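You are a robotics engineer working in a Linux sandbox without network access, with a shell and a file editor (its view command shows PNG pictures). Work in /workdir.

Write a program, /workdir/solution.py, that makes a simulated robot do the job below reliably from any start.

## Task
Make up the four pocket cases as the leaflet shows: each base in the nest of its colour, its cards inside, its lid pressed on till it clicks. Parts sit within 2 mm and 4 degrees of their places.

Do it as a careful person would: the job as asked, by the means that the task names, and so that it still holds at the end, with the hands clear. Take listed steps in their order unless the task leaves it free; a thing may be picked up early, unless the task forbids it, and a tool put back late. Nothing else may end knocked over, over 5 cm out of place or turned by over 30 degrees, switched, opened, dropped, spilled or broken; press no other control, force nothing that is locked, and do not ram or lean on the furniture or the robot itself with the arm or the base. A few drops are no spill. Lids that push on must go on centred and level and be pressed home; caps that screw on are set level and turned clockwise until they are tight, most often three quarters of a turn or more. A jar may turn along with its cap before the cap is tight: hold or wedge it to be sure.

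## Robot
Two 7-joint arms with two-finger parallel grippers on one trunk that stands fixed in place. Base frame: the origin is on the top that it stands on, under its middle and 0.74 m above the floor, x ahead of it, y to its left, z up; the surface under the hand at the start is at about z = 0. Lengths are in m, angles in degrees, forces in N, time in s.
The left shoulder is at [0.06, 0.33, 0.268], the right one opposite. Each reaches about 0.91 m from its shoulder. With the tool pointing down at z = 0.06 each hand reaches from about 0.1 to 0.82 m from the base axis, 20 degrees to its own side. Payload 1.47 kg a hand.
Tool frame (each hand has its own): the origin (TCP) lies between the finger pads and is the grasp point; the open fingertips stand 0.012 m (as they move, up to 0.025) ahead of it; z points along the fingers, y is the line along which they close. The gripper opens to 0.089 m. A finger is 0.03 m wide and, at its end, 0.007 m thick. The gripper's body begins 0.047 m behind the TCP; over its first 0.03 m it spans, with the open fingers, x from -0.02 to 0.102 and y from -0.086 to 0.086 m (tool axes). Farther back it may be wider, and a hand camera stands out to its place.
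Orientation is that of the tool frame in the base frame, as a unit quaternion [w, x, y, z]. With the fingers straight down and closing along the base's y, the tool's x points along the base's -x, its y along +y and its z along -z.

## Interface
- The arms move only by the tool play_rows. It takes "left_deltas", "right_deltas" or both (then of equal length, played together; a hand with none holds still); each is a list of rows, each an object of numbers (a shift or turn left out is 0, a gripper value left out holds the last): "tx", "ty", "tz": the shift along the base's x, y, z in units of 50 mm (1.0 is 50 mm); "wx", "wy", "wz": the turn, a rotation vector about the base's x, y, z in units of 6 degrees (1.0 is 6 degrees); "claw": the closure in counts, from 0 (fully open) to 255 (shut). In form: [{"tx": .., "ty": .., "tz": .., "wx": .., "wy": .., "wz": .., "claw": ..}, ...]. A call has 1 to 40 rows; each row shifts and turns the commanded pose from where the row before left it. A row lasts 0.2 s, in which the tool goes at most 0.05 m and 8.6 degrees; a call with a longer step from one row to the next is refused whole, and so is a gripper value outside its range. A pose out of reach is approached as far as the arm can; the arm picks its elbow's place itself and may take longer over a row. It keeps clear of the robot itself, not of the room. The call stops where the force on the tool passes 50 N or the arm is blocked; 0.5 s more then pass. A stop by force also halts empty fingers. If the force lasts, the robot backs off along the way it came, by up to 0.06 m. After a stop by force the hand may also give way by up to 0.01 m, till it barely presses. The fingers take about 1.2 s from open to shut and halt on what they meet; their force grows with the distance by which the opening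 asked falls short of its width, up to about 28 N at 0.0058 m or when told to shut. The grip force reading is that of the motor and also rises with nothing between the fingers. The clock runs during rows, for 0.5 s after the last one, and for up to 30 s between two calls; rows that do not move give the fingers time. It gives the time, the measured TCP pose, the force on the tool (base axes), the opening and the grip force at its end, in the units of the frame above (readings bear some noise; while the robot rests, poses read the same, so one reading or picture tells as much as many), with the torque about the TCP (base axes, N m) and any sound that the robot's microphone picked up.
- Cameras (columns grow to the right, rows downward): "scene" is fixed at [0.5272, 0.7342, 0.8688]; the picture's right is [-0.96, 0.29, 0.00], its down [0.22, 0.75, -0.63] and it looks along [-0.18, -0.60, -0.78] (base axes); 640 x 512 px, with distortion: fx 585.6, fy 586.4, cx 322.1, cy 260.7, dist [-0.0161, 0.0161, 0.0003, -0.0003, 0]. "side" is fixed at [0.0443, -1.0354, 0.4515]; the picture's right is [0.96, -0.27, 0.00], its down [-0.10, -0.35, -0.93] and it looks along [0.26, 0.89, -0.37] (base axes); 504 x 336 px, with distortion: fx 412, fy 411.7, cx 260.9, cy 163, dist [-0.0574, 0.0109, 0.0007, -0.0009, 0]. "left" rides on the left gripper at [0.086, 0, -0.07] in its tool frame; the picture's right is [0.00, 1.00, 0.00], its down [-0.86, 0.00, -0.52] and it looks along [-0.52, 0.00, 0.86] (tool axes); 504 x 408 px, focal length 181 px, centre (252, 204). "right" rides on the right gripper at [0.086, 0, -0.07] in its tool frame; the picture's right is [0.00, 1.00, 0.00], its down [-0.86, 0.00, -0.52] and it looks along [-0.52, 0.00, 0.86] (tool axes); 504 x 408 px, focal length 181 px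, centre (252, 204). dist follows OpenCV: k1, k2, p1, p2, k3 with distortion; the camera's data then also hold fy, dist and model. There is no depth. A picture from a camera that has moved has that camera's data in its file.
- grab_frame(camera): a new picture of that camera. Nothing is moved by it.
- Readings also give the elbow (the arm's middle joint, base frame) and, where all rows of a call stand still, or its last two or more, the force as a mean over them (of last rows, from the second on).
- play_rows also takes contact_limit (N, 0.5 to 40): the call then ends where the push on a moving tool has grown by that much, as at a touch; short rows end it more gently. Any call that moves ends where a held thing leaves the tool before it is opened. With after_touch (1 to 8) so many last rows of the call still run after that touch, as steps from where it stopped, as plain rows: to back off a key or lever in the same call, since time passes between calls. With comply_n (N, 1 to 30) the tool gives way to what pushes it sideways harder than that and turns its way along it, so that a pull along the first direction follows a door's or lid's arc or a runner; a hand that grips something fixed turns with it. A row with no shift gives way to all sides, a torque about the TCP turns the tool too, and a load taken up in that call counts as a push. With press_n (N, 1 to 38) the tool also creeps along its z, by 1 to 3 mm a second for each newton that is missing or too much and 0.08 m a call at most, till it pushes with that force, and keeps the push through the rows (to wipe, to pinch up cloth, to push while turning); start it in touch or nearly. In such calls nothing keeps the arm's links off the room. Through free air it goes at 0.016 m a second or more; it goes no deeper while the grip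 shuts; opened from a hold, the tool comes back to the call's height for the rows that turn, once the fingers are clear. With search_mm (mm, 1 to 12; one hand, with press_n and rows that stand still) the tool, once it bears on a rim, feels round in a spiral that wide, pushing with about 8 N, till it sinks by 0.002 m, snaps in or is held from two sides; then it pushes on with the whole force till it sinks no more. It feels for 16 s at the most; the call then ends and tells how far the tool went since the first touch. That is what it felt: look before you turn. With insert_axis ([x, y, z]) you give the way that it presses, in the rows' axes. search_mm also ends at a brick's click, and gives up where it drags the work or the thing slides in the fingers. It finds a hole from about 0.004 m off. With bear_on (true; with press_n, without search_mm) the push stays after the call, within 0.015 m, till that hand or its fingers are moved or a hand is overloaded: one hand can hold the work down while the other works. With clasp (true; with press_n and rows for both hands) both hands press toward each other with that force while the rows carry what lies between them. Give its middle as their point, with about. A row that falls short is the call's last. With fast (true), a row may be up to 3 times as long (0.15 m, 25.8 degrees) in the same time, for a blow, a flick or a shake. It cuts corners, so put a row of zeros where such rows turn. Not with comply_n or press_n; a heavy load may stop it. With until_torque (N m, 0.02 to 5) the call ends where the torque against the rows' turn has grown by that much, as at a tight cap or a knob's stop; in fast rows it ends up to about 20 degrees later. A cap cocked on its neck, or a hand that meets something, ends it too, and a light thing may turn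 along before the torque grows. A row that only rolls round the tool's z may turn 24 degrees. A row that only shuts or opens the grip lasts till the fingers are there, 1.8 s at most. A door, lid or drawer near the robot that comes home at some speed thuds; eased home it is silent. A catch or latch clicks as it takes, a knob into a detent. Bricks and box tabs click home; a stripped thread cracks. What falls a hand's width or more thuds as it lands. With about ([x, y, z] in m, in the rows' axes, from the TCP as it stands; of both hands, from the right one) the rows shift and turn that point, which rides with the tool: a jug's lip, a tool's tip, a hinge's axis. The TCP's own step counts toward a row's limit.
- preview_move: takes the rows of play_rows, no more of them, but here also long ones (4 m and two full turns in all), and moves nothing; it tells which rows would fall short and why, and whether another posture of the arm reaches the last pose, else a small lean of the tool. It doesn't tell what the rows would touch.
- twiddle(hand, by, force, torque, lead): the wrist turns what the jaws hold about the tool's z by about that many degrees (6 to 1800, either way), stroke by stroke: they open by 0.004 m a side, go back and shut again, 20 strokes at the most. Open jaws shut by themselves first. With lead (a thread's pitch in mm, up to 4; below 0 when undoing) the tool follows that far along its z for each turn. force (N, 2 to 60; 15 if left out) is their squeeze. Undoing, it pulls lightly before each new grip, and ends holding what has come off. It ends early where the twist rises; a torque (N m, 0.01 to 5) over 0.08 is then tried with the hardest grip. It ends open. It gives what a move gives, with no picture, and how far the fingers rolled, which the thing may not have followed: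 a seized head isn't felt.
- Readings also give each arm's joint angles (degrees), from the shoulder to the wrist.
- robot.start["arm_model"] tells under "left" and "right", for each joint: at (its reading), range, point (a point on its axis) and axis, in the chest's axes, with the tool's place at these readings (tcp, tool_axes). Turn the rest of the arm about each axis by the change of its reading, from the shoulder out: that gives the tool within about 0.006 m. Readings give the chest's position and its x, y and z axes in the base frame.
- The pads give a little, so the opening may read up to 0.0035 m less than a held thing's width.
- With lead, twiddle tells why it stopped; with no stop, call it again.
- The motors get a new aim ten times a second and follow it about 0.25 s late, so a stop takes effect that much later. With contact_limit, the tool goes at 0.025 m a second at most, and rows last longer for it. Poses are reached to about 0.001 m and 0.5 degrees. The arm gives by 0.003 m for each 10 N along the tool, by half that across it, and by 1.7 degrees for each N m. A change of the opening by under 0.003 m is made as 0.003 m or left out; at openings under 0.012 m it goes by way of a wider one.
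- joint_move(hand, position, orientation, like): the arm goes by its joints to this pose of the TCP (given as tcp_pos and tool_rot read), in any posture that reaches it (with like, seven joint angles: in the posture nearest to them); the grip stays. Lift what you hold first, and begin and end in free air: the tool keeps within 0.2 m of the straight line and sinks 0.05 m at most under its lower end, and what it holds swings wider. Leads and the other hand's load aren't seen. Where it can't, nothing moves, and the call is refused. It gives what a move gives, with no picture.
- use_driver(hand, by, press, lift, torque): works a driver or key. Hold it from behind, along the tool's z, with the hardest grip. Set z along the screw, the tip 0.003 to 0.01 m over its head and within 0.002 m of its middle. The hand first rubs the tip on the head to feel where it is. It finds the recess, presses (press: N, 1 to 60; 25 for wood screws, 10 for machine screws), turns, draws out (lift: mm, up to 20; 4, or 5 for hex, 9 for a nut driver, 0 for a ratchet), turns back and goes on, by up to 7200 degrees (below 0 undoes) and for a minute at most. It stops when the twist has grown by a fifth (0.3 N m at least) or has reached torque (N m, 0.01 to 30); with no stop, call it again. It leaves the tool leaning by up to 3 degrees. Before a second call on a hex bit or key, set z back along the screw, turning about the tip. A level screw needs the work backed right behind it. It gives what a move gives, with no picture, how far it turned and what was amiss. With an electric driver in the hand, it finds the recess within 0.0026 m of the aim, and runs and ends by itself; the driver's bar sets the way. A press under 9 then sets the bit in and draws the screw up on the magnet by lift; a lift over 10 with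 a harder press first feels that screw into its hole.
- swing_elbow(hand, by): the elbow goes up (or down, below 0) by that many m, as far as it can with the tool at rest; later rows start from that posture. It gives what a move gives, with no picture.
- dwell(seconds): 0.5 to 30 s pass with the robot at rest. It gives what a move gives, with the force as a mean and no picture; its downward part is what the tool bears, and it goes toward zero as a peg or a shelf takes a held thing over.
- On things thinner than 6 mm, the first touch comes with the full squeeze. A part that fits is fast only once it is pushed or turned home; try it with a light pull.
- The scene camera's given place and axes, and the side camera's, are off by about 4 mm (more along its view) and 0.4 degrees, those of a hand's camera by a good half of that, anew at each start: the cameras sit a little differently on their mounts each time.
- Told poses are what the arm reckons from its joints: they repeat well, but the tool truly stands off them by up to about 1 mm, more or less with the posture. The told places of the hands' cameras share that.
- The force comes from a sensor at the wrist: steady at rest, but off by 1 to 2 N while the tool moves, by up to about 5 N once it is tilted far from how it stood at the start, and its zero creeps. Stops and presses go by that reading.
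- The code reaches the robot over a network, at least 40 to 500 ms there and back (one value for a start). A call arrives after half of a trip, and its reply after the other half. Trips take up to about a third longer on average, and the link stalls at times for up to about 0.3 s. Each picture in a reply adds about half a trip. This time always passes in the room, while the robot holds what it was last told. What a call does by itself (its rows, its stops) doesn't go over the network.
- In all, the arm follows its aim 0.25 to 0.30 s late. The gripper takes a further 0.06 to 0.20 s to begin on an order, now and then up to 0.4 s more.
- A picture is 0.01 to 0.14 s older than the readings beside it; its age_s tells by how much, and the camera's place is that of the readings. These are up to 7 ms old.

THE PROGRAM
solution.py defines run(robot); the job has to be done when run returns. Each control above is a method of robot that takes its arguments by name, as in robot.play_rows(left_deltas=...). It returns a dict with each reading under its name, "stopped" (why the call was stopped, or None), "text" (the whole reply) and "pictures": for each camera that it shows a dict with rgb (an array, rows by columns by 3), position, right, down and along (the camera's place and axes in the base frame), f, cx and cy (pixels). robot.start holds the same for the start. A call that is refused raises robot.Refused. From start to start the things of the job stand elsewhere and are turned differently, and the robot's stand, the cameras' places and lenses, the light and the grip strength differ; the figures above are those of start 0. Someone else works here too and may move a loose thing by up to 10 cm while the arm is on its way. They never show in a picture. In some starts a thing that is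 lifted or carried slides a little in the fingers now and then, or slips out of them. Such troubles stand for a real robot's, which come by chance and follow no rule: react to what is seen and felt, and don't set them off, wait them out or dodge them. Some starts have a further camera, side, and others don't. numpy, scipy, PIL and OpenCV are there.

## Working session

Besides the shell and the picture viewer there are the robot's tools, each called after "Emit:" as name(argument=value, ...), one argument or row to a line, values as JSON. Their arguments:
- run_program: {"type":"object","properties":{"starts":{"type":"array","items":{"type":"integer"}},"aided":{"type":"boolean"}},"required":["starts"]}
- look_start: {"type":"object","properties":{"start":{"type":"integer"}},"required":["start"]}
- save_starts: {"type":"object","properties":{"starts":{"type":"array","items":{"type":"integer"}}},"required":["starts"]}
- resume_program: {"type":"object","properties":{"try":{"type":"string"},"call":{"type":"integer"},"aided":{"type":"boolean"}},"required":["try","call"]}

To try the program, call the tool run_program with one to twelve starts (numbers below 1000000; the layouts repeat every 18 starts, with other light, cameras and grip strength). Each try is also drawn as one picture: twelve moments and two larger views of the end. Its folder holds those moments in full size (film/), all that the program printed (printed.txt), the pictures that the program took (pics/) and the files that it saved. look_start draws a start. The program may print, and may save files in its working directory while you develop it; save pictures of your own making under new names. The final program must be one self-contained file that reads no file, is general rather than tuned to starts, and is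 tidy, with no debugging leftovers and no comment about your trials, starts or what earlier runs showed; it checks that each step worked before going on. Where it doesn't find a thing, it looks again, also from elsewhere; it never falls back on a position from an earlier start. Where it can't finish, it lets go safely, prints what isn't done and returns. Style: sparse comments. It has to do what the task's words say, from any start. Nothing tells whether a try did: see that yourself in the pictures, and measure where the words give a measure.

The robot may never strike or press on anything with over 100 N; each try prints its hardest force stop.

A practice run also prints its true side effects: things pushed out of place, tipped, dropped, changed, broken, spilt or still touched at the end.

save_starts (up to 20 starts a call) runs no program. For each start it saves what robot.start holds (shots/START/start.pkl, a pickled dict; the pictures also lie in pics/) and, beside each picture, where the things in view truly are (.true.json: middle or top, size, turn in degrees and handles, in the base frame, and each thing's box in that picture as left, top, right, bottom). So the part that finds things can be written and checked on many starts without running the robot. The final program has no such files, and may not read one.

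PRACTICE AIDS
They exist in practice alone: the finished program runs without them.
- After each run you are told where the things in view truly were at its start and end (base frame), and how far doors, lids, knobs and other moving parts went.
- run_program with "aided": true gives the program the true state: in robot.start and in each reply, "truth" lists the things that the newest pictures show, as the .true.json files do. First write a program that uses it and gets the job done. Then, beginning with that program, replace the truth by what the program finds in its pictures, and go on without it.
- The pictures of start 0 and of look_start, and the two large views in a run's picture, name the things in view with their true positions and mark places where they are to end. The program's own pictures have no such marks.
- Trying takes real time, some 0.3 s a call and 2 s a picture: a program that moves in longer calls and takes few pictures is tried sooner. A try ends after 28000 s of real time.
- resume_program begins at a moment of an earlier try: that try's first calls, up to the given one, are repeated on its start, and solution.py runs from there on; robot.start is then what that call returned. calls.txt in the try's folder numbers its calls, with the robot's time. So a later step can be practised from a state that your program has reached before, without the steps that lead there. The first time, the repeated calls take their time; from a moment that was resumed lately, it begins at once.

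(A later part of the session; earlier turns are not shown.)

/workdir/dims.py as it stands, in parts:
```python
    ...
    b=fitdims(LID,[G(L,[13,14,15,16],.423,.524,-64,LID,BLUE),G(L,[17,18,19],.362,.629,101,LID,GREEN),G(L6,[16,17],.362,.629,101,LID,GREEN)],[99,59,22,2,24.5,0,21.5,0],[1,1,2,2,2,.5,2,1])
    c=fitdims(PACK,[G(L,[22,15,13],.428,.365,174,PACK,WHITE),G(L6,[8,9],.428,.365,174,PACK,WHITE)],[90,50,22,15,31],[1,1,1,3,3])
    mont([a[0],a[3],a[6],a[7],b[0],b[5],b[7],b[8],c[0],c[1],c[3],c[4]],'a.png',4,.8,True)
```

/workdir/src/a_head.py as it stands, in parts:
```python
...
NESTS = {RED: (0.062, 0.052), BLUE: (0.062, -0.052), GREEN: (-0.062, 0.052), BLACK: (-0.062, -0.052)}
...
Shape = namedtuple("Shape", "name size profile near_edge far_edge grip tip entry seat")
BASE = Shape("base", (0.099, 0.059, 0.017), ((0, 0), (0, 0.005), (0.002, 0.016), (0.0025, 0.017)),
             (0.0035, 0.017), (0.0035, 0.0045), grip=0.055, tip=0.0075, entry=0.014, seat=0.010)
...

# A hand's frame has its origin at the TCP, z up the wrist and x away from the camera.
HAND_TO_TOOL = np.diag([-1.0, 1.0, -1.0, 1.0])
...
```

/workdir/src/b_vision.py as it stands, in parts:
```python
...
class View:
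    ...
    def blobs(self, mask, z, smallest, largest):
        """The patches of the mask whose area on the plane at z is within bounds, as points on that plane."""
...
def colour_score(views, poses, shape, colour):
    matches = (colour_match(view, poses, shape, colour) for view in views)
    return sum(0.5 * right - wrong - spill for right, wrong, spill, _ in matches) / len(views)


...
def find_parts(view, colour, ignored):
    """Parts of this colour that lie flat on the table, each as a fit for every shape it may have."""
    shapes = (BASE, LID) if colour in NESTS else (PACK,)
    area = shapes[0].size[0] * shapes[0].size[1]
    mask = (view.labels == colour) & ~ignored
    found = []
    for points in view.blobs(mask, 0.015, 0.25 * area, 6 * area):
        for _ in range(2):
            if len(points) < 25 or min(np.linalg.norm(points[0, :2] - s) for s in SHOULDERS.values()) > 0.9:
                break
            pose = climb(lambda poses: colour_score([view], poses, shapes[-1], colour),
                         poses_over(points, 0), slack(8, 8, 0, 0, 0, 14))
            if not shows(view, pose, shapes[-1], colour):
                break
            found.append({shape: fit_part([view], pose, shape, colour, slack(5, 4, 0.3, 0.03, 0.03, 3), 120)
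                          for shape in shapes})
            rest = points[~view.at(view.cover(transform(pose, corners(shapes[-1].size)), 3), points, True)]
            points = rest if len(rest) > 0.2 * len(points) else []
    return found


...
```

View /workdir/a.png

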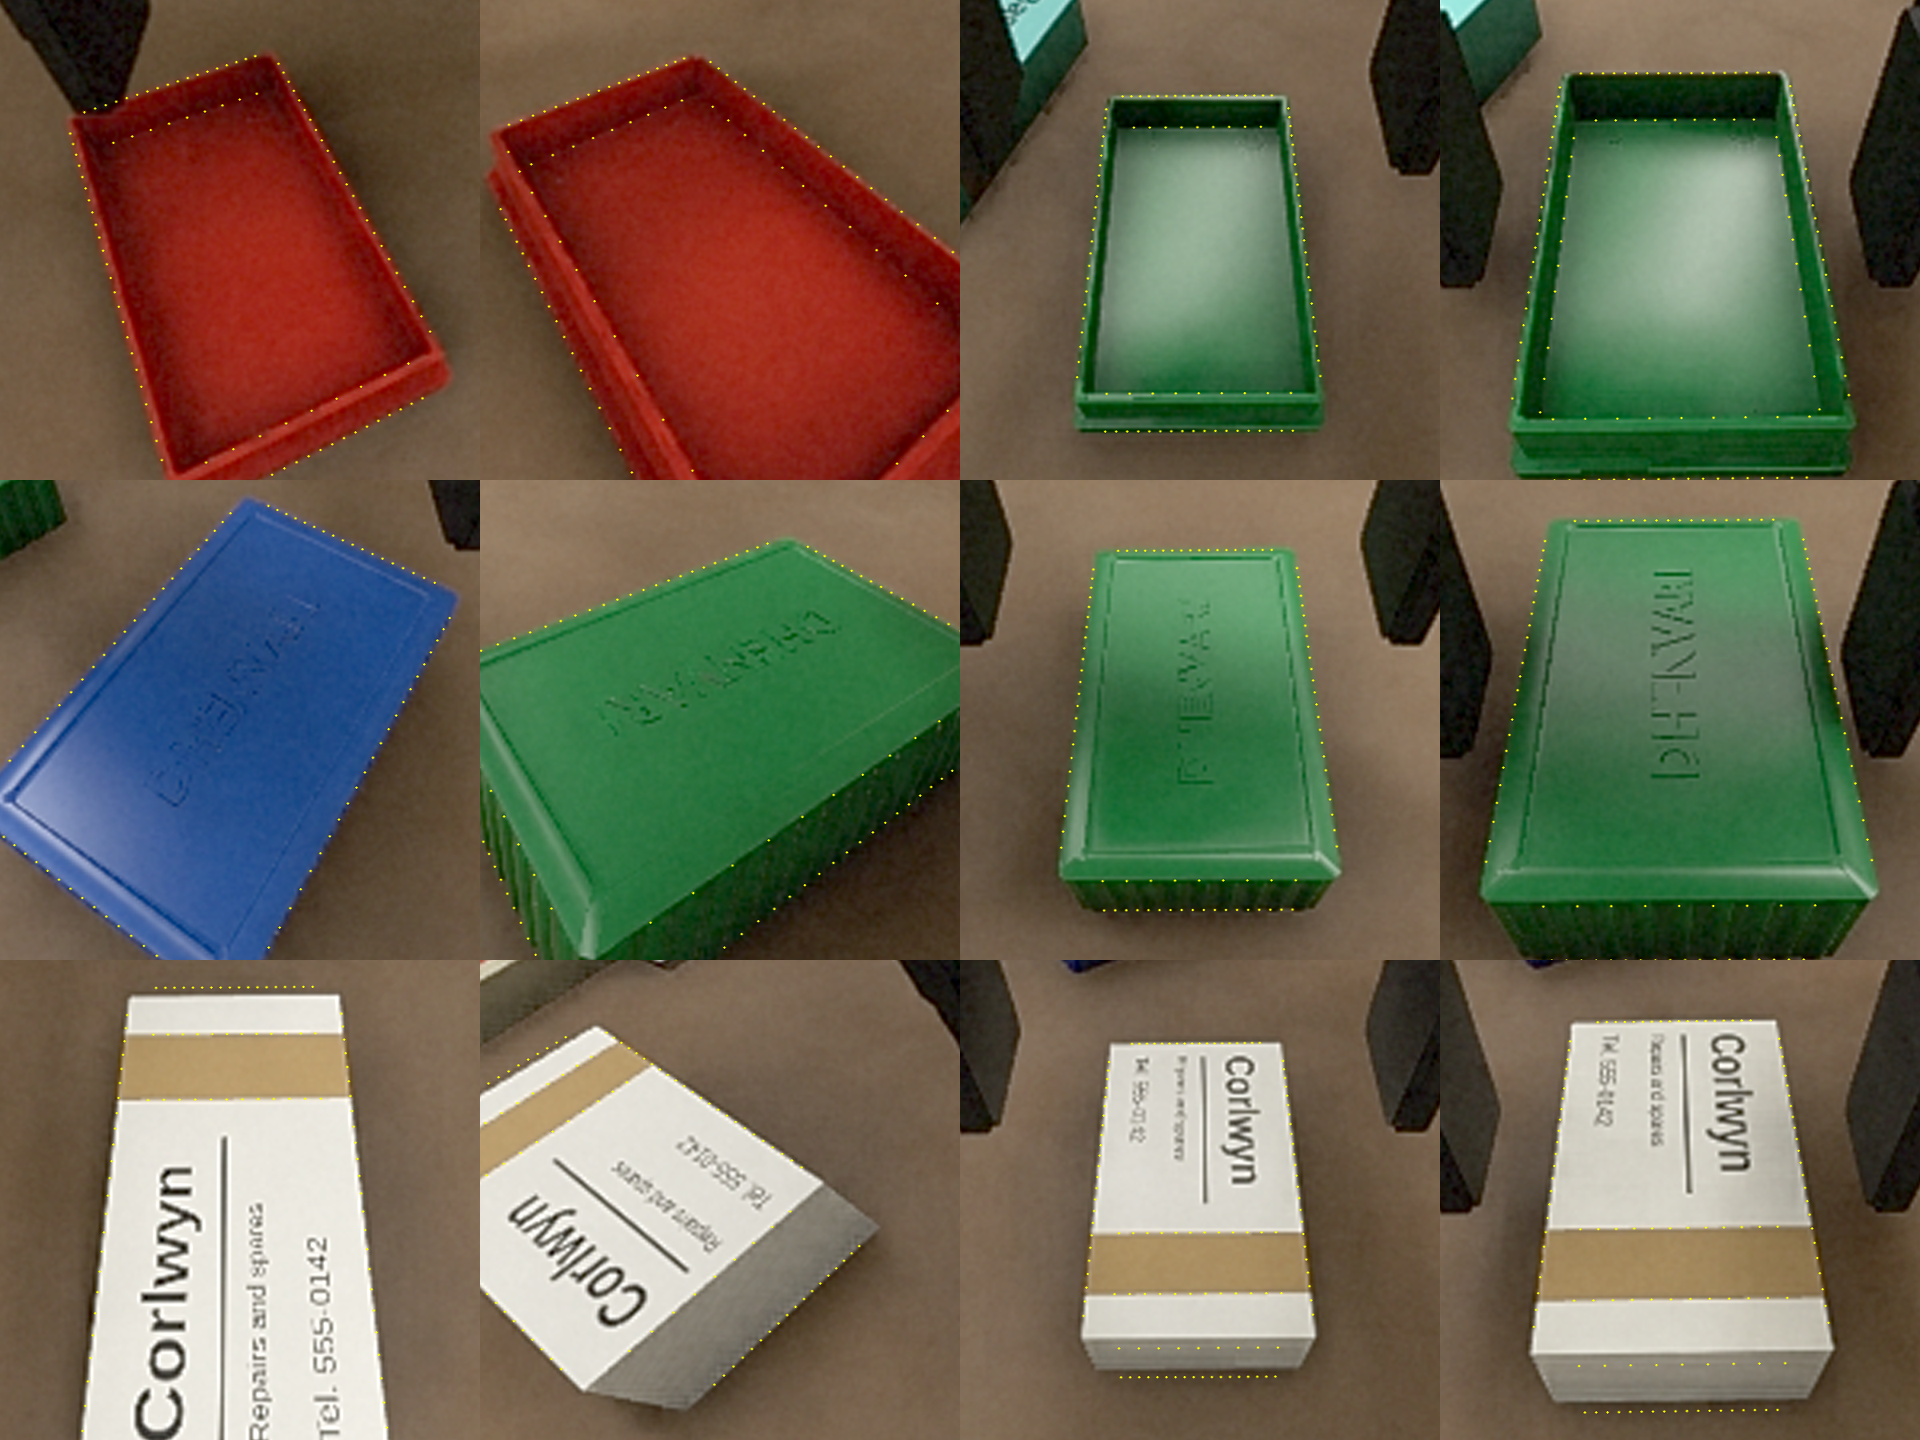

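```bash
cd /workdir; sed -i 's/^BAND_X = .*/BAND_X = (0.019, 0.035)/' src/a_head.py; sed -i 's/\[90,50,22,15,31\]/[90,50,22,19,35]/' dims.py; python3 dims.py
python3 - <<'E'
s=open('/workdir/src/a_head.py').read()
a=s.index('BASE = Shape'); b=s.index("# A hand's frame")
s=s[:a]+'''BASE = Shape("base", (0.0984, 0.0585, 0.017), ((0, 0), (0, 0.005), (0.0021, 0.0169)),
             (0.0037, 0.017), (0.004, 0.0055), grip=0.055, tip=0.0075, entry=0.014, seat=0.010)
PACK = Shape("card pack", (0.090, 0.050, 0.022), ((0, 0), (0, 0.022)),
             (0, 0.022), None, grip=0.050, tip=0.0145, entry=0.027, seat=0.0145)
LID = Shape("lid", (0.0983, 0.0584, 0.025), ((0.0003, 0), (0, 0.023), (0.003, 0.025)),
            (0.001, 0.0212), None, grip=0.059, tip=0.008, entry=0.027, seat=0.015)

'''+s[b:]
open('/workdir/src/a_head.py','w').write(s)
s=open('/workdir/src/b_vision.py').read()
s=s.replace("    mask = (view.labels == colour) & ~ignored\n","    mask = np.isin(view.labels, colour if colour in NESTS else (colour, BAND)) & ~ignored\n")
s=s.replace("    for points in view.blobs(mask, 0.015, 0.25 * area, 6 * area):\n","    for points in view.blobs(mask, 0.015, 0.25 * area, 6 * area):\n")
s=s.replace('''    mask = np.isin(view.labels, colour if colour in NESTS else (colour, BAND)) & ~ignored
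''','''    mask = (view.labels == colour) & ~ignored
''')
s=s.replace("return sum(0.5 * right - wrong - spill for","return sum(right - wrong - spill for")
open('/workdir/src/b_vision.py','w').write(s)
E
python3 t9.py
```

```text
[ 0.55535614 -0.32363949] 1.254081140805462
[0.29004084 0.43547501] 104.03258027922367
base [98.41 58.5   2.12 16.86  3.73 17.01  3.97  5.47  0.14] sd [0.31 0.27 0.14 0.17 0.12 0.21 0.19 0.21 0.26] med 0.21 Y [0.16 0.15 0.14]
[0.42388588 0.52394975] 26.109607919225212
[0.36194008 0.62920276] -169.0484929433367
[0.3627211  0.62996392] -168.79062343692735
lid [98.3  58.35 23.08  3.06 25.    1.02 21.17  0.27] sd [0.35 0.22 0.35 0.72 0.28 0.2  0.28 0.16] med 0.15 Y [0.19 0.11 0.07]
[0.42754906 0.36474497] -95.77528569241876
[0.42834129 0.36446209] -95.7522892580449
card pack [90.2  50.14 21.68 19.13 34.83] sd [0.27 0.14 0.2  0.15 0.15] med 0.08 Y [0.02 0.18 0.07]
0 base table [289.98 434.63  -0.08] -75.84 {'base': (0.77, 0.86), 'lid': (0.54, 0.55)}
   free [ 2.33 -0.16 -5.74  0.04 -4.42 -0.15]
1 base table [290.35 435.31  -0.33] 104.11 {'base': (0.87, 0.89), 'lid': (0.56, 0.49)}
   free [ 0.17 -0.   -0.25 -0.02 -0.05 -0.  ]
2 inhand [-0.01  0.29 -0.03  0.05 -0.1  -0.18] 0.82
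3 inhand [ 0.66 -0.   -1.02  0.07 -0.99  0.06] 0.73
4 inhand [ 0.88 -0.14 -1.21  0.02 -0.97 -0.08] 0.72 jig [-0.12 -0.57 -0.26  0.01  0.    0.02] 0.96 rel [ 1.77  0.08 43.7   0.77 -0.92  0.05]
5 inhand [-2.36  0.55  0.75 -0.01 -1.04 -0.06] 0.73 jig [-0.04 -0.35 -0.74 -0.08  0.1   0.02] 0.93 rel [-2.42  0.25  8.74  0.34 -1.    0.09]
6 inhand [ 1.2  -0.09 -1.38  0.03 -0.99 -0.02] 0.77 jig [-0.18 -0.41 -0.51 -0.08  0.09 -0.01] 0.92 rel [ 1.42 -0.37 -1.93  0.34 -0.86  0.14]
7 inhand [ 0.43 -0.98 -1.65  0.07 -0.39  0.05] 0.88 jig [ 0.09 -0.14 -0.4   0.02 -0.01  0.01] 0.95 rel [ 0.35 -0.83 -1.26  0.05 -0.38  0.05]
8 card pack table [428.33 364.44   0.05] -95.71 {'card pack': (0.96, 1.09)}
   free [ 0.11  0.    0.15  0.01 -0.1  -0.01]
9 card pack table [428.35 364.52  -0.11] -95.75 {'card pack': (0.95, 1.09)}
   free [-0.05  0.01 -0.08  0.01  0.   -0.  ]
10 inhand [-0.07 -0.83 -0.17  0.09 -0.01 -0.3 ] 0.91
11 inhand [-0.02 -0.85 -0.08  0.09  0.01 -0.29] 0.9
12 inhand [ 0.02 -0.87 -0.29  0.07 -0.09 -0.35] 0.86 jig [-0.14 -0.19 -0.39  0.07 -0.02  0.02] 0.96 rel [-0.27 -0.06 40.35 -0.36  0.33 -0.07]
13 inhand [ 0.06 -0.92 -0.08  0.06  0.03 -0.3 ] 0.81 jig [ 0.09 -0.62 -0.25 -0.02  0.    0.02] 0.94 rel [ 1.11 -0.15 16.46 -0.13  0.08  0.  ]
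14 inhand [-3.19  0.05 -3.35 -0.01  1.41 -0.1 ] 0.76 jig [-0.22 -0.63 -0.46 -0.1   0.09  0.  ] 0.94 rel [ 4.18 -1.11 -2.82  0.05 -1.46  0.22]
15 inhand [-1.34  0.15 -0.86 -0.    0.23 -0.  ] 0.9 jig [-0.13 -0.13 -0.18 -0.01  0.02  0.03] 0.95 rel [ 1.49  0.   -0.69  0.02 -0.25 -0.03]
16 lid table [362.98 630.25   0.  ] 11.18 {'base': (0.61, 0.72), 'lid': (0.85, 0.88)}
   free [ 0.1  -0.01 -0.11  0.01 -0.21  0.  ]
17 lid table [363.3  629.92  -0.11] -168.87 {'base': (0.46, 0.55), 'lid': (0.76, 0.84)}
   free [ 0.05 -0.06  0.16 -0.03  0.93  0.06]
18 inhand [-1.21  0.59  1.49 -0.01  1.97 -0.01] 0.62
19 inhand [-0.76  0.88  1.01 -0.03  1.65  0.08] 0.66
20 inhand [-1.19  0.49  2.06 -0.02  1.66  0.17] 0.74 jig [-0.08 -0.52 -0.42  0.02  0.03 -0.01] 0.95 rel [-2.68 -0.33 42.22 -0.12  1.64 -0.32]
21 inhand [-5.51  0.69 -0.47 -0.02 -3.65  0.06] 0.76 jig [-0.1  -0.81 -0.39 -0.02  0.02  0.02] 0.95 rel [-6.92 -1.34 20.73  0.03 -3.49 -0.44]
22 inhand [ 0.17  0.44 -1.48 -0.04 -3.26  0.16] 0.69 jig [-0.04 -0.61 -0.4  -0.11  0.1   0.02] 0.92 rel [-0.87 -1.65 -0.2   0.07 -3.25 -0.32]
23 inhand [ 0.25  0.31 -1.74 -0.02 -3.67  0.21] 0.68 jig [-0.02 -0.63 -0.46 -0.11  0.1   0.02] 0.93 rel [-0.73 -1.85 -0.4   0.1  -3.61 -0.27]
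24 inhand [ 0.05  0.6  -1.06 -0.04 -2.71 -0.02] 0.67 jig [-0.13 -0.29 -0.68 -0.09  0.09  0.01] 0.92 rel [-1.04 -1.51 -0.3   0.08 -2.65 -0.46]
25 inhand [ 0.83  0.33 -0.33 -0.08 -8.12  0.13] 0.61 jig [-0.14 -0.44 -0.67 -0.08  0.07 -0.  ] 0.88 rel [ 2.09 -2.23 -5.49  0.05 -8.27 -0.09]
26 inhand [-3.13  0.19  3.15 -0.01  0.93 -0.14] 0.83 jig [-0.16 -0.4  -0.28 -0.    0.01  0.01] 0.95 rel [-2.97  0.59  3.42 -0.01  0.92 -0.14]
```

```bash
cd /workdir; df -h . | tail -1; ls runs/006_start12 runs/006_start12/pics | head -20; grep -i -E "stopped|contact|heard|snap" runs/006_start12/printed.txt | cut -c1-420 | head -12
```

```text
/dev/vda        252G  1.7G   80G   3% /
runs/006_start12:
calls.txt
film
film.png
log.pkl
pics
printed.txt
solution.py

runs/006_start12/pics:
000_left.json
000_left.png
000_right.json
000_right.png
000_scene.json
000_scene.png
000_side.json
000_side.png
016_left.json
016_left.png
table [0.3304, 0.3288, 0.0249] [0.0, -0.1, 1.4] None [0.04, -0.04, 0.0] 0.0 22.7 stopped in row 5 (left hand): the force on the tool changed by as much as was asked; the commanded pose now lies on the row's line, as far along as the tool got 5.7 {}
jig [0.3552, 0.1505, 0.0388] [-0.1, 0.2, 0.8] None [0.01, 0.0, 0.0] 0.0 22.7 stopped in row 4 (left hand): the force on the tool changed by as much as was asked; the commanded pose now lies on the row's line, as far along as the tool got 13.5 {}
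down [0.2938, 0.202, 0.0374] [-0.2, 0.3, 1.2] None [-0.03, 0.04, 0.0] 0.0548 26.8 stopped in row 4 (left hand): the force on the tool changed by as much as was asked; the commanded pose now lies on the row's line, as far along as the tool got 38.4 {}
down [0.2942, 0.2014, 0.0528] [-0.6, 0.1, 1.0] None [0.02, -0.02, 0.02] 0.05 27.1 stopped in row 5 (left hand): the force on the tool changed by as much as was asked; the commanded pose now lies on the row's line, as far along as the tool got 64.7 {}
down [0.295, 0.2013, 0.045] [0.3, 0.1, 1.6] None [0.02, -0.04, 0.0] 0.0592 27.5 stopped in row 6 (left hand): the force on the tool changed by as much as was asked; the commanded pose now lies on the row's line, as far along as the tool got 96.0 {}
down [0.2948, 0.2012, 0.0451] [0.2, -0.5, 1.1] None [0.02, -0.05, -0.01] 0.0592 27.9 stopped in row 2 (left hand): the force on the tool changed by as much as was asked; the commanded pose now lies on the row's line, as far along as the tool got 98.9 {}
down [0.2946, 0.2016, 0.0438] [0.3, 0.4, -0.4] None [0.01, -0.05, 0.02] 0.0592 27.9 stopped in row 3 (left hand): the force on the tool changed by as much as was asked; the commanded pose now lies on the row's line, as far along as the tool got 101.7 {'heard': 'snap'}
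```

```bash
cd /workdir; ls -la . src; cat src/a_head.py
```

```text
.:
total 11860
drwxr-xr-x  7 agent agent    4096 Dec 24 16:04 .
drwxr-xr-x 22 root  root     4096 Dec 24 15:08 ..
-rw-r--r--  1 agent agent 3022663 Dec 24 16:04 a.png
-rw-r--r--  1 agent agent   86345 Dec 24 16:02 b.png
-rw-r--r--  1 agent agent    1911 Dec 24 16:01 dev.py
-rw-r--r--  1 agent agent    3795 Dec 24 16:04 dims.py
-rw-r--r--  1 agent agent    2418 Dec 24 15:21 fit0.py
-rw-r--r--  1 agent agent    2233 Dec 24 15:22 fitjig.py
-rw-r--r--  1 agent agent    4224 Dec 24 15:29 fitparts.py
-rw-r--r--  1 agent agent    1697 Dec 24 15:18 lib0.py
-rw-r--r--  1 agent agent 3190229 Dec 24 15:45 m0.png
-rw-r--r--  1 agent agent 2859743 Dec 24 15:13 m1.png
-rw-r--r--  1 agent agent 2835044 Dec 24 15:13 m2.png
-rw-r--r--  1 agent agent   24629 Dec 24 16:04 main.py
-rw-r--r--  1 agent agent     796 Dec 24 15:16 mont.py
drwxr-xr-x  2 agent agent    4096 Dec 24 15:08 pics
drwxr-xr-x  9 agent agent    4096 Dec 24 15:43 runs
drwxr-xr-x 38 agent agent    4096 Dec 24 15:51 shots
-rw-r--r--  1 agent agent    2549 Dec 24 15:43 solution.py
drwxr-xr-x  2 agent agent    4096 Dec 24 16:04 src
drwxr-xr-x  3 agent agent    4096 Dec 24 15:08 start0
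-rw-r--r--  1 agent agent    1578 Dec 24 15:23 t1.py
-rw-r--r--  1 agent agent     452 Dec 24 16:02 t10.py
-rw-r--r--  1 agent agent     902 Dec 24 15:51 t2.py
-rw-r--r--  1 agent agent    2364 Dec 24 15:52 t3.py
-rw-r--r--  1 agent agent    1342 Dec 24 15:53 t4.py
-rw-r--r--  1 agent agent     935 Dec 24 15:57 t5.py
-rw-r--r--  1 agent agent     745 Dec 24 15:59 t6.py
-rw-r--r--  1 agent agent    2205 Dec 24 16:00 t7.py
-rw-r--r--  1 agent agent     359 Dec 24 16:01 t8.py
-rw-r--r--  1 agent agent    1856 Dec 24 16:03 t9.py
-rw-r--r--  1 agent agent     609 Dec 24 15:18 util.py

src:
total 36
drwxr-xr-x 2 agent agent  4096 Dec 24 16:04 .
drwxr-xr-x 7 agent agent  4096 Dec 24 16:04 ..
-rw-r--r-- 1 agent agent  4071 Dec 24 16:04 a_head.py
-rw-r--r-- 1 agent agent 20558 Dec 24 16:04 b_vision.py
"""Makes up four pocket cases: bases into their nests, card packs into the bases, lids pressed on."""
import itertools
from collections import namedtuple

import cv2
import numpy as np
from scipy.ndimage import gaussian_filter1d
from scipy.optimize import least_squares
from scipy.spatial.transform import Rotation

MM = 0.001
DEG = np.pi / 180

(OTHER, HIDDEN, TABLE, BOARD, BAND, RED, BLUE, GREEN, BLACK, WHITE, YELLOW, PINK, TEAL) = range(13)
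COLOUR_NAMES = {RED: "red", BLUE: "blue", GREEN: "green", BLACK: "black",
                WHITE: "white", YELLOW: "yellow", PINK: "pink", TEAL: "teal"}

# The leaflet's order. The jig's x points to the leaflet, as does the banded end of each pack.
CARDS = {RED: WHITE, BLUE: YELLOW, GREEN: PINK, BLACK: TEAL}
NESTS = {RED: (0.062, 0.052), BLUE: (0.062, -0.052), GREEN: (-0.062, 0.052), BLACK: (-0.062, -0.052)}
JIG_SIZE = (0.248, 0.216, 0.014)
NEST_FLOOR = 0.010
DOT_RADIUS = 0.0198
STRIPE_SIZE = (0.080, 0.012)
STRIPE_Y = 0.0951
BAND_X = (0.019, 0.035)
LEAFLET_WIDTH, LEAFLET_SLANT, LEAFLET_LEAN = 0.42, 0.306, 30

# profile: (inset, height) up the side, and likewise the edges that show within the outline on a near
# and a far side; grip: width in the fingers; tip: height of the fingertips above the foot;
# entry and seat: height of the foot where the part meets its place and where it is home.
Shape = namedtuple("Shape", "name size profile near_edge far_edge grip tip entry seat")
BASE = Shape("base", (0.0984, 0.0585, 0.017), ((0, 0), (0, 0.005), (0.0021, 0.0169)),
             (0.0037, 0.017), (0.004, 0.0055), grip=0.055, tip=0.0075, entry=0.014, seat=0.010)
PACK = Shape("card pack", (0.090, 0.050, 0.022), ((0, 0), (0, 0.022)),
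             (0, 0.022), None, grip=0.050, tip=0.0145, entry=0.027, seat=0.0145)
LID = Shape("lid", (0.0983, 0.0584, 0.025), ((0.0003, 0), (0, 0.023), (0.003, 0.025)),
            (0.001, 0.0212), None, grip=0.059, tip=0.008, entry=0.027, seat=0.015)

# A hand's frame has its origin at the TCP, z up the wrist and x away from the camera.
HAND_TO_TOOL = np.diag([-1.0, 1.0, -1.0, 1.0])
CAMERA_PLACE = np.array([-0.0858, 0.0, 0.07])
CAMERA_TILT = 31.2
FULL_OPENING = 0.0888
SHOULDERS = {"left": np.array([0.06, 0.33]), "right": np.array([0.06, -0.33])}


# ---------------------------------------------------------------- geometry

def frame(x=0.0, y=0.0, z=0.0, yaw=0.0, pitch=0.0, roll=0.0):
    pose = np.eye(4)
    pose[:3, :3] = Rotation.from_euler("ZYX", [yaw, pitch, roll], degrees=True).as_matrix()
    pose[:3, 3] = x, y, z
    return pose


def from_vector(vector):
    """Poses from rows of shift and rotation vector."""
    vector = np.asarray(vector, float)
    pose = np.zeros(vector.shape[:-1] + (4, 4))
    pose[..., :3, :3] = Rotation.from_rotvec(vector[..., 3:]).as_matrix()
    pose[..., :3, 3] = vector[..., :3]
    pose[..., 3, 3] = 1
    return pose


def to_vector(pose):
    return np.r_[pose[:3, 3], Rotation.from_matrix(pose[:3, :3]).as_rotvec()]


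def relative(origin, pose):
    return np.linalg.inv(origin) @ pose


def transform(pose, points):
    return points @ np.swapaxes(pose[..., :3, :3], -1, -2) + pose[..., None, :3, 3]


def heading(pose):
    return np.degrees(np.arctan2(-pose[0, 1], pose[1, 1]))


def tilt(pose):
    return np.degrees(np.arccos(np.clip(pose[2, 2], -1, 1)))


def apart(one, other):
    return np.linalg.norm(one[:2, 3] - other[:2, 3])


def wrap(angle, period=360):
    return (angle + period / 2) % period - period / 2


def grid(xs, ys, zs):
    return np.array(list(itertools.product(xs, ys, zs)), float)


def corners(size):
    return grid((-size[0] / 2, size[0] / 2), (-size[1] / 2, size[1] / 2), (0, size[2]))


def slack(x, y, z, roll, pitch, yaw):
    """How far a pose may be off along and about its own axes, from mm and degrees."""
    return np.array([x * MM, y * MM, z * MM, roll * DEG, pitch * DEG, yaw * DEG])


def fingertip(opening):
    """How far the fingertips stand ahead of the TCP; the fingers swing on an arc."""
    return np.sqrt(0.055 ** 2 - (0.0355 - (FULL_OPENING - opening) / 2) ** 2) - 0.030
```

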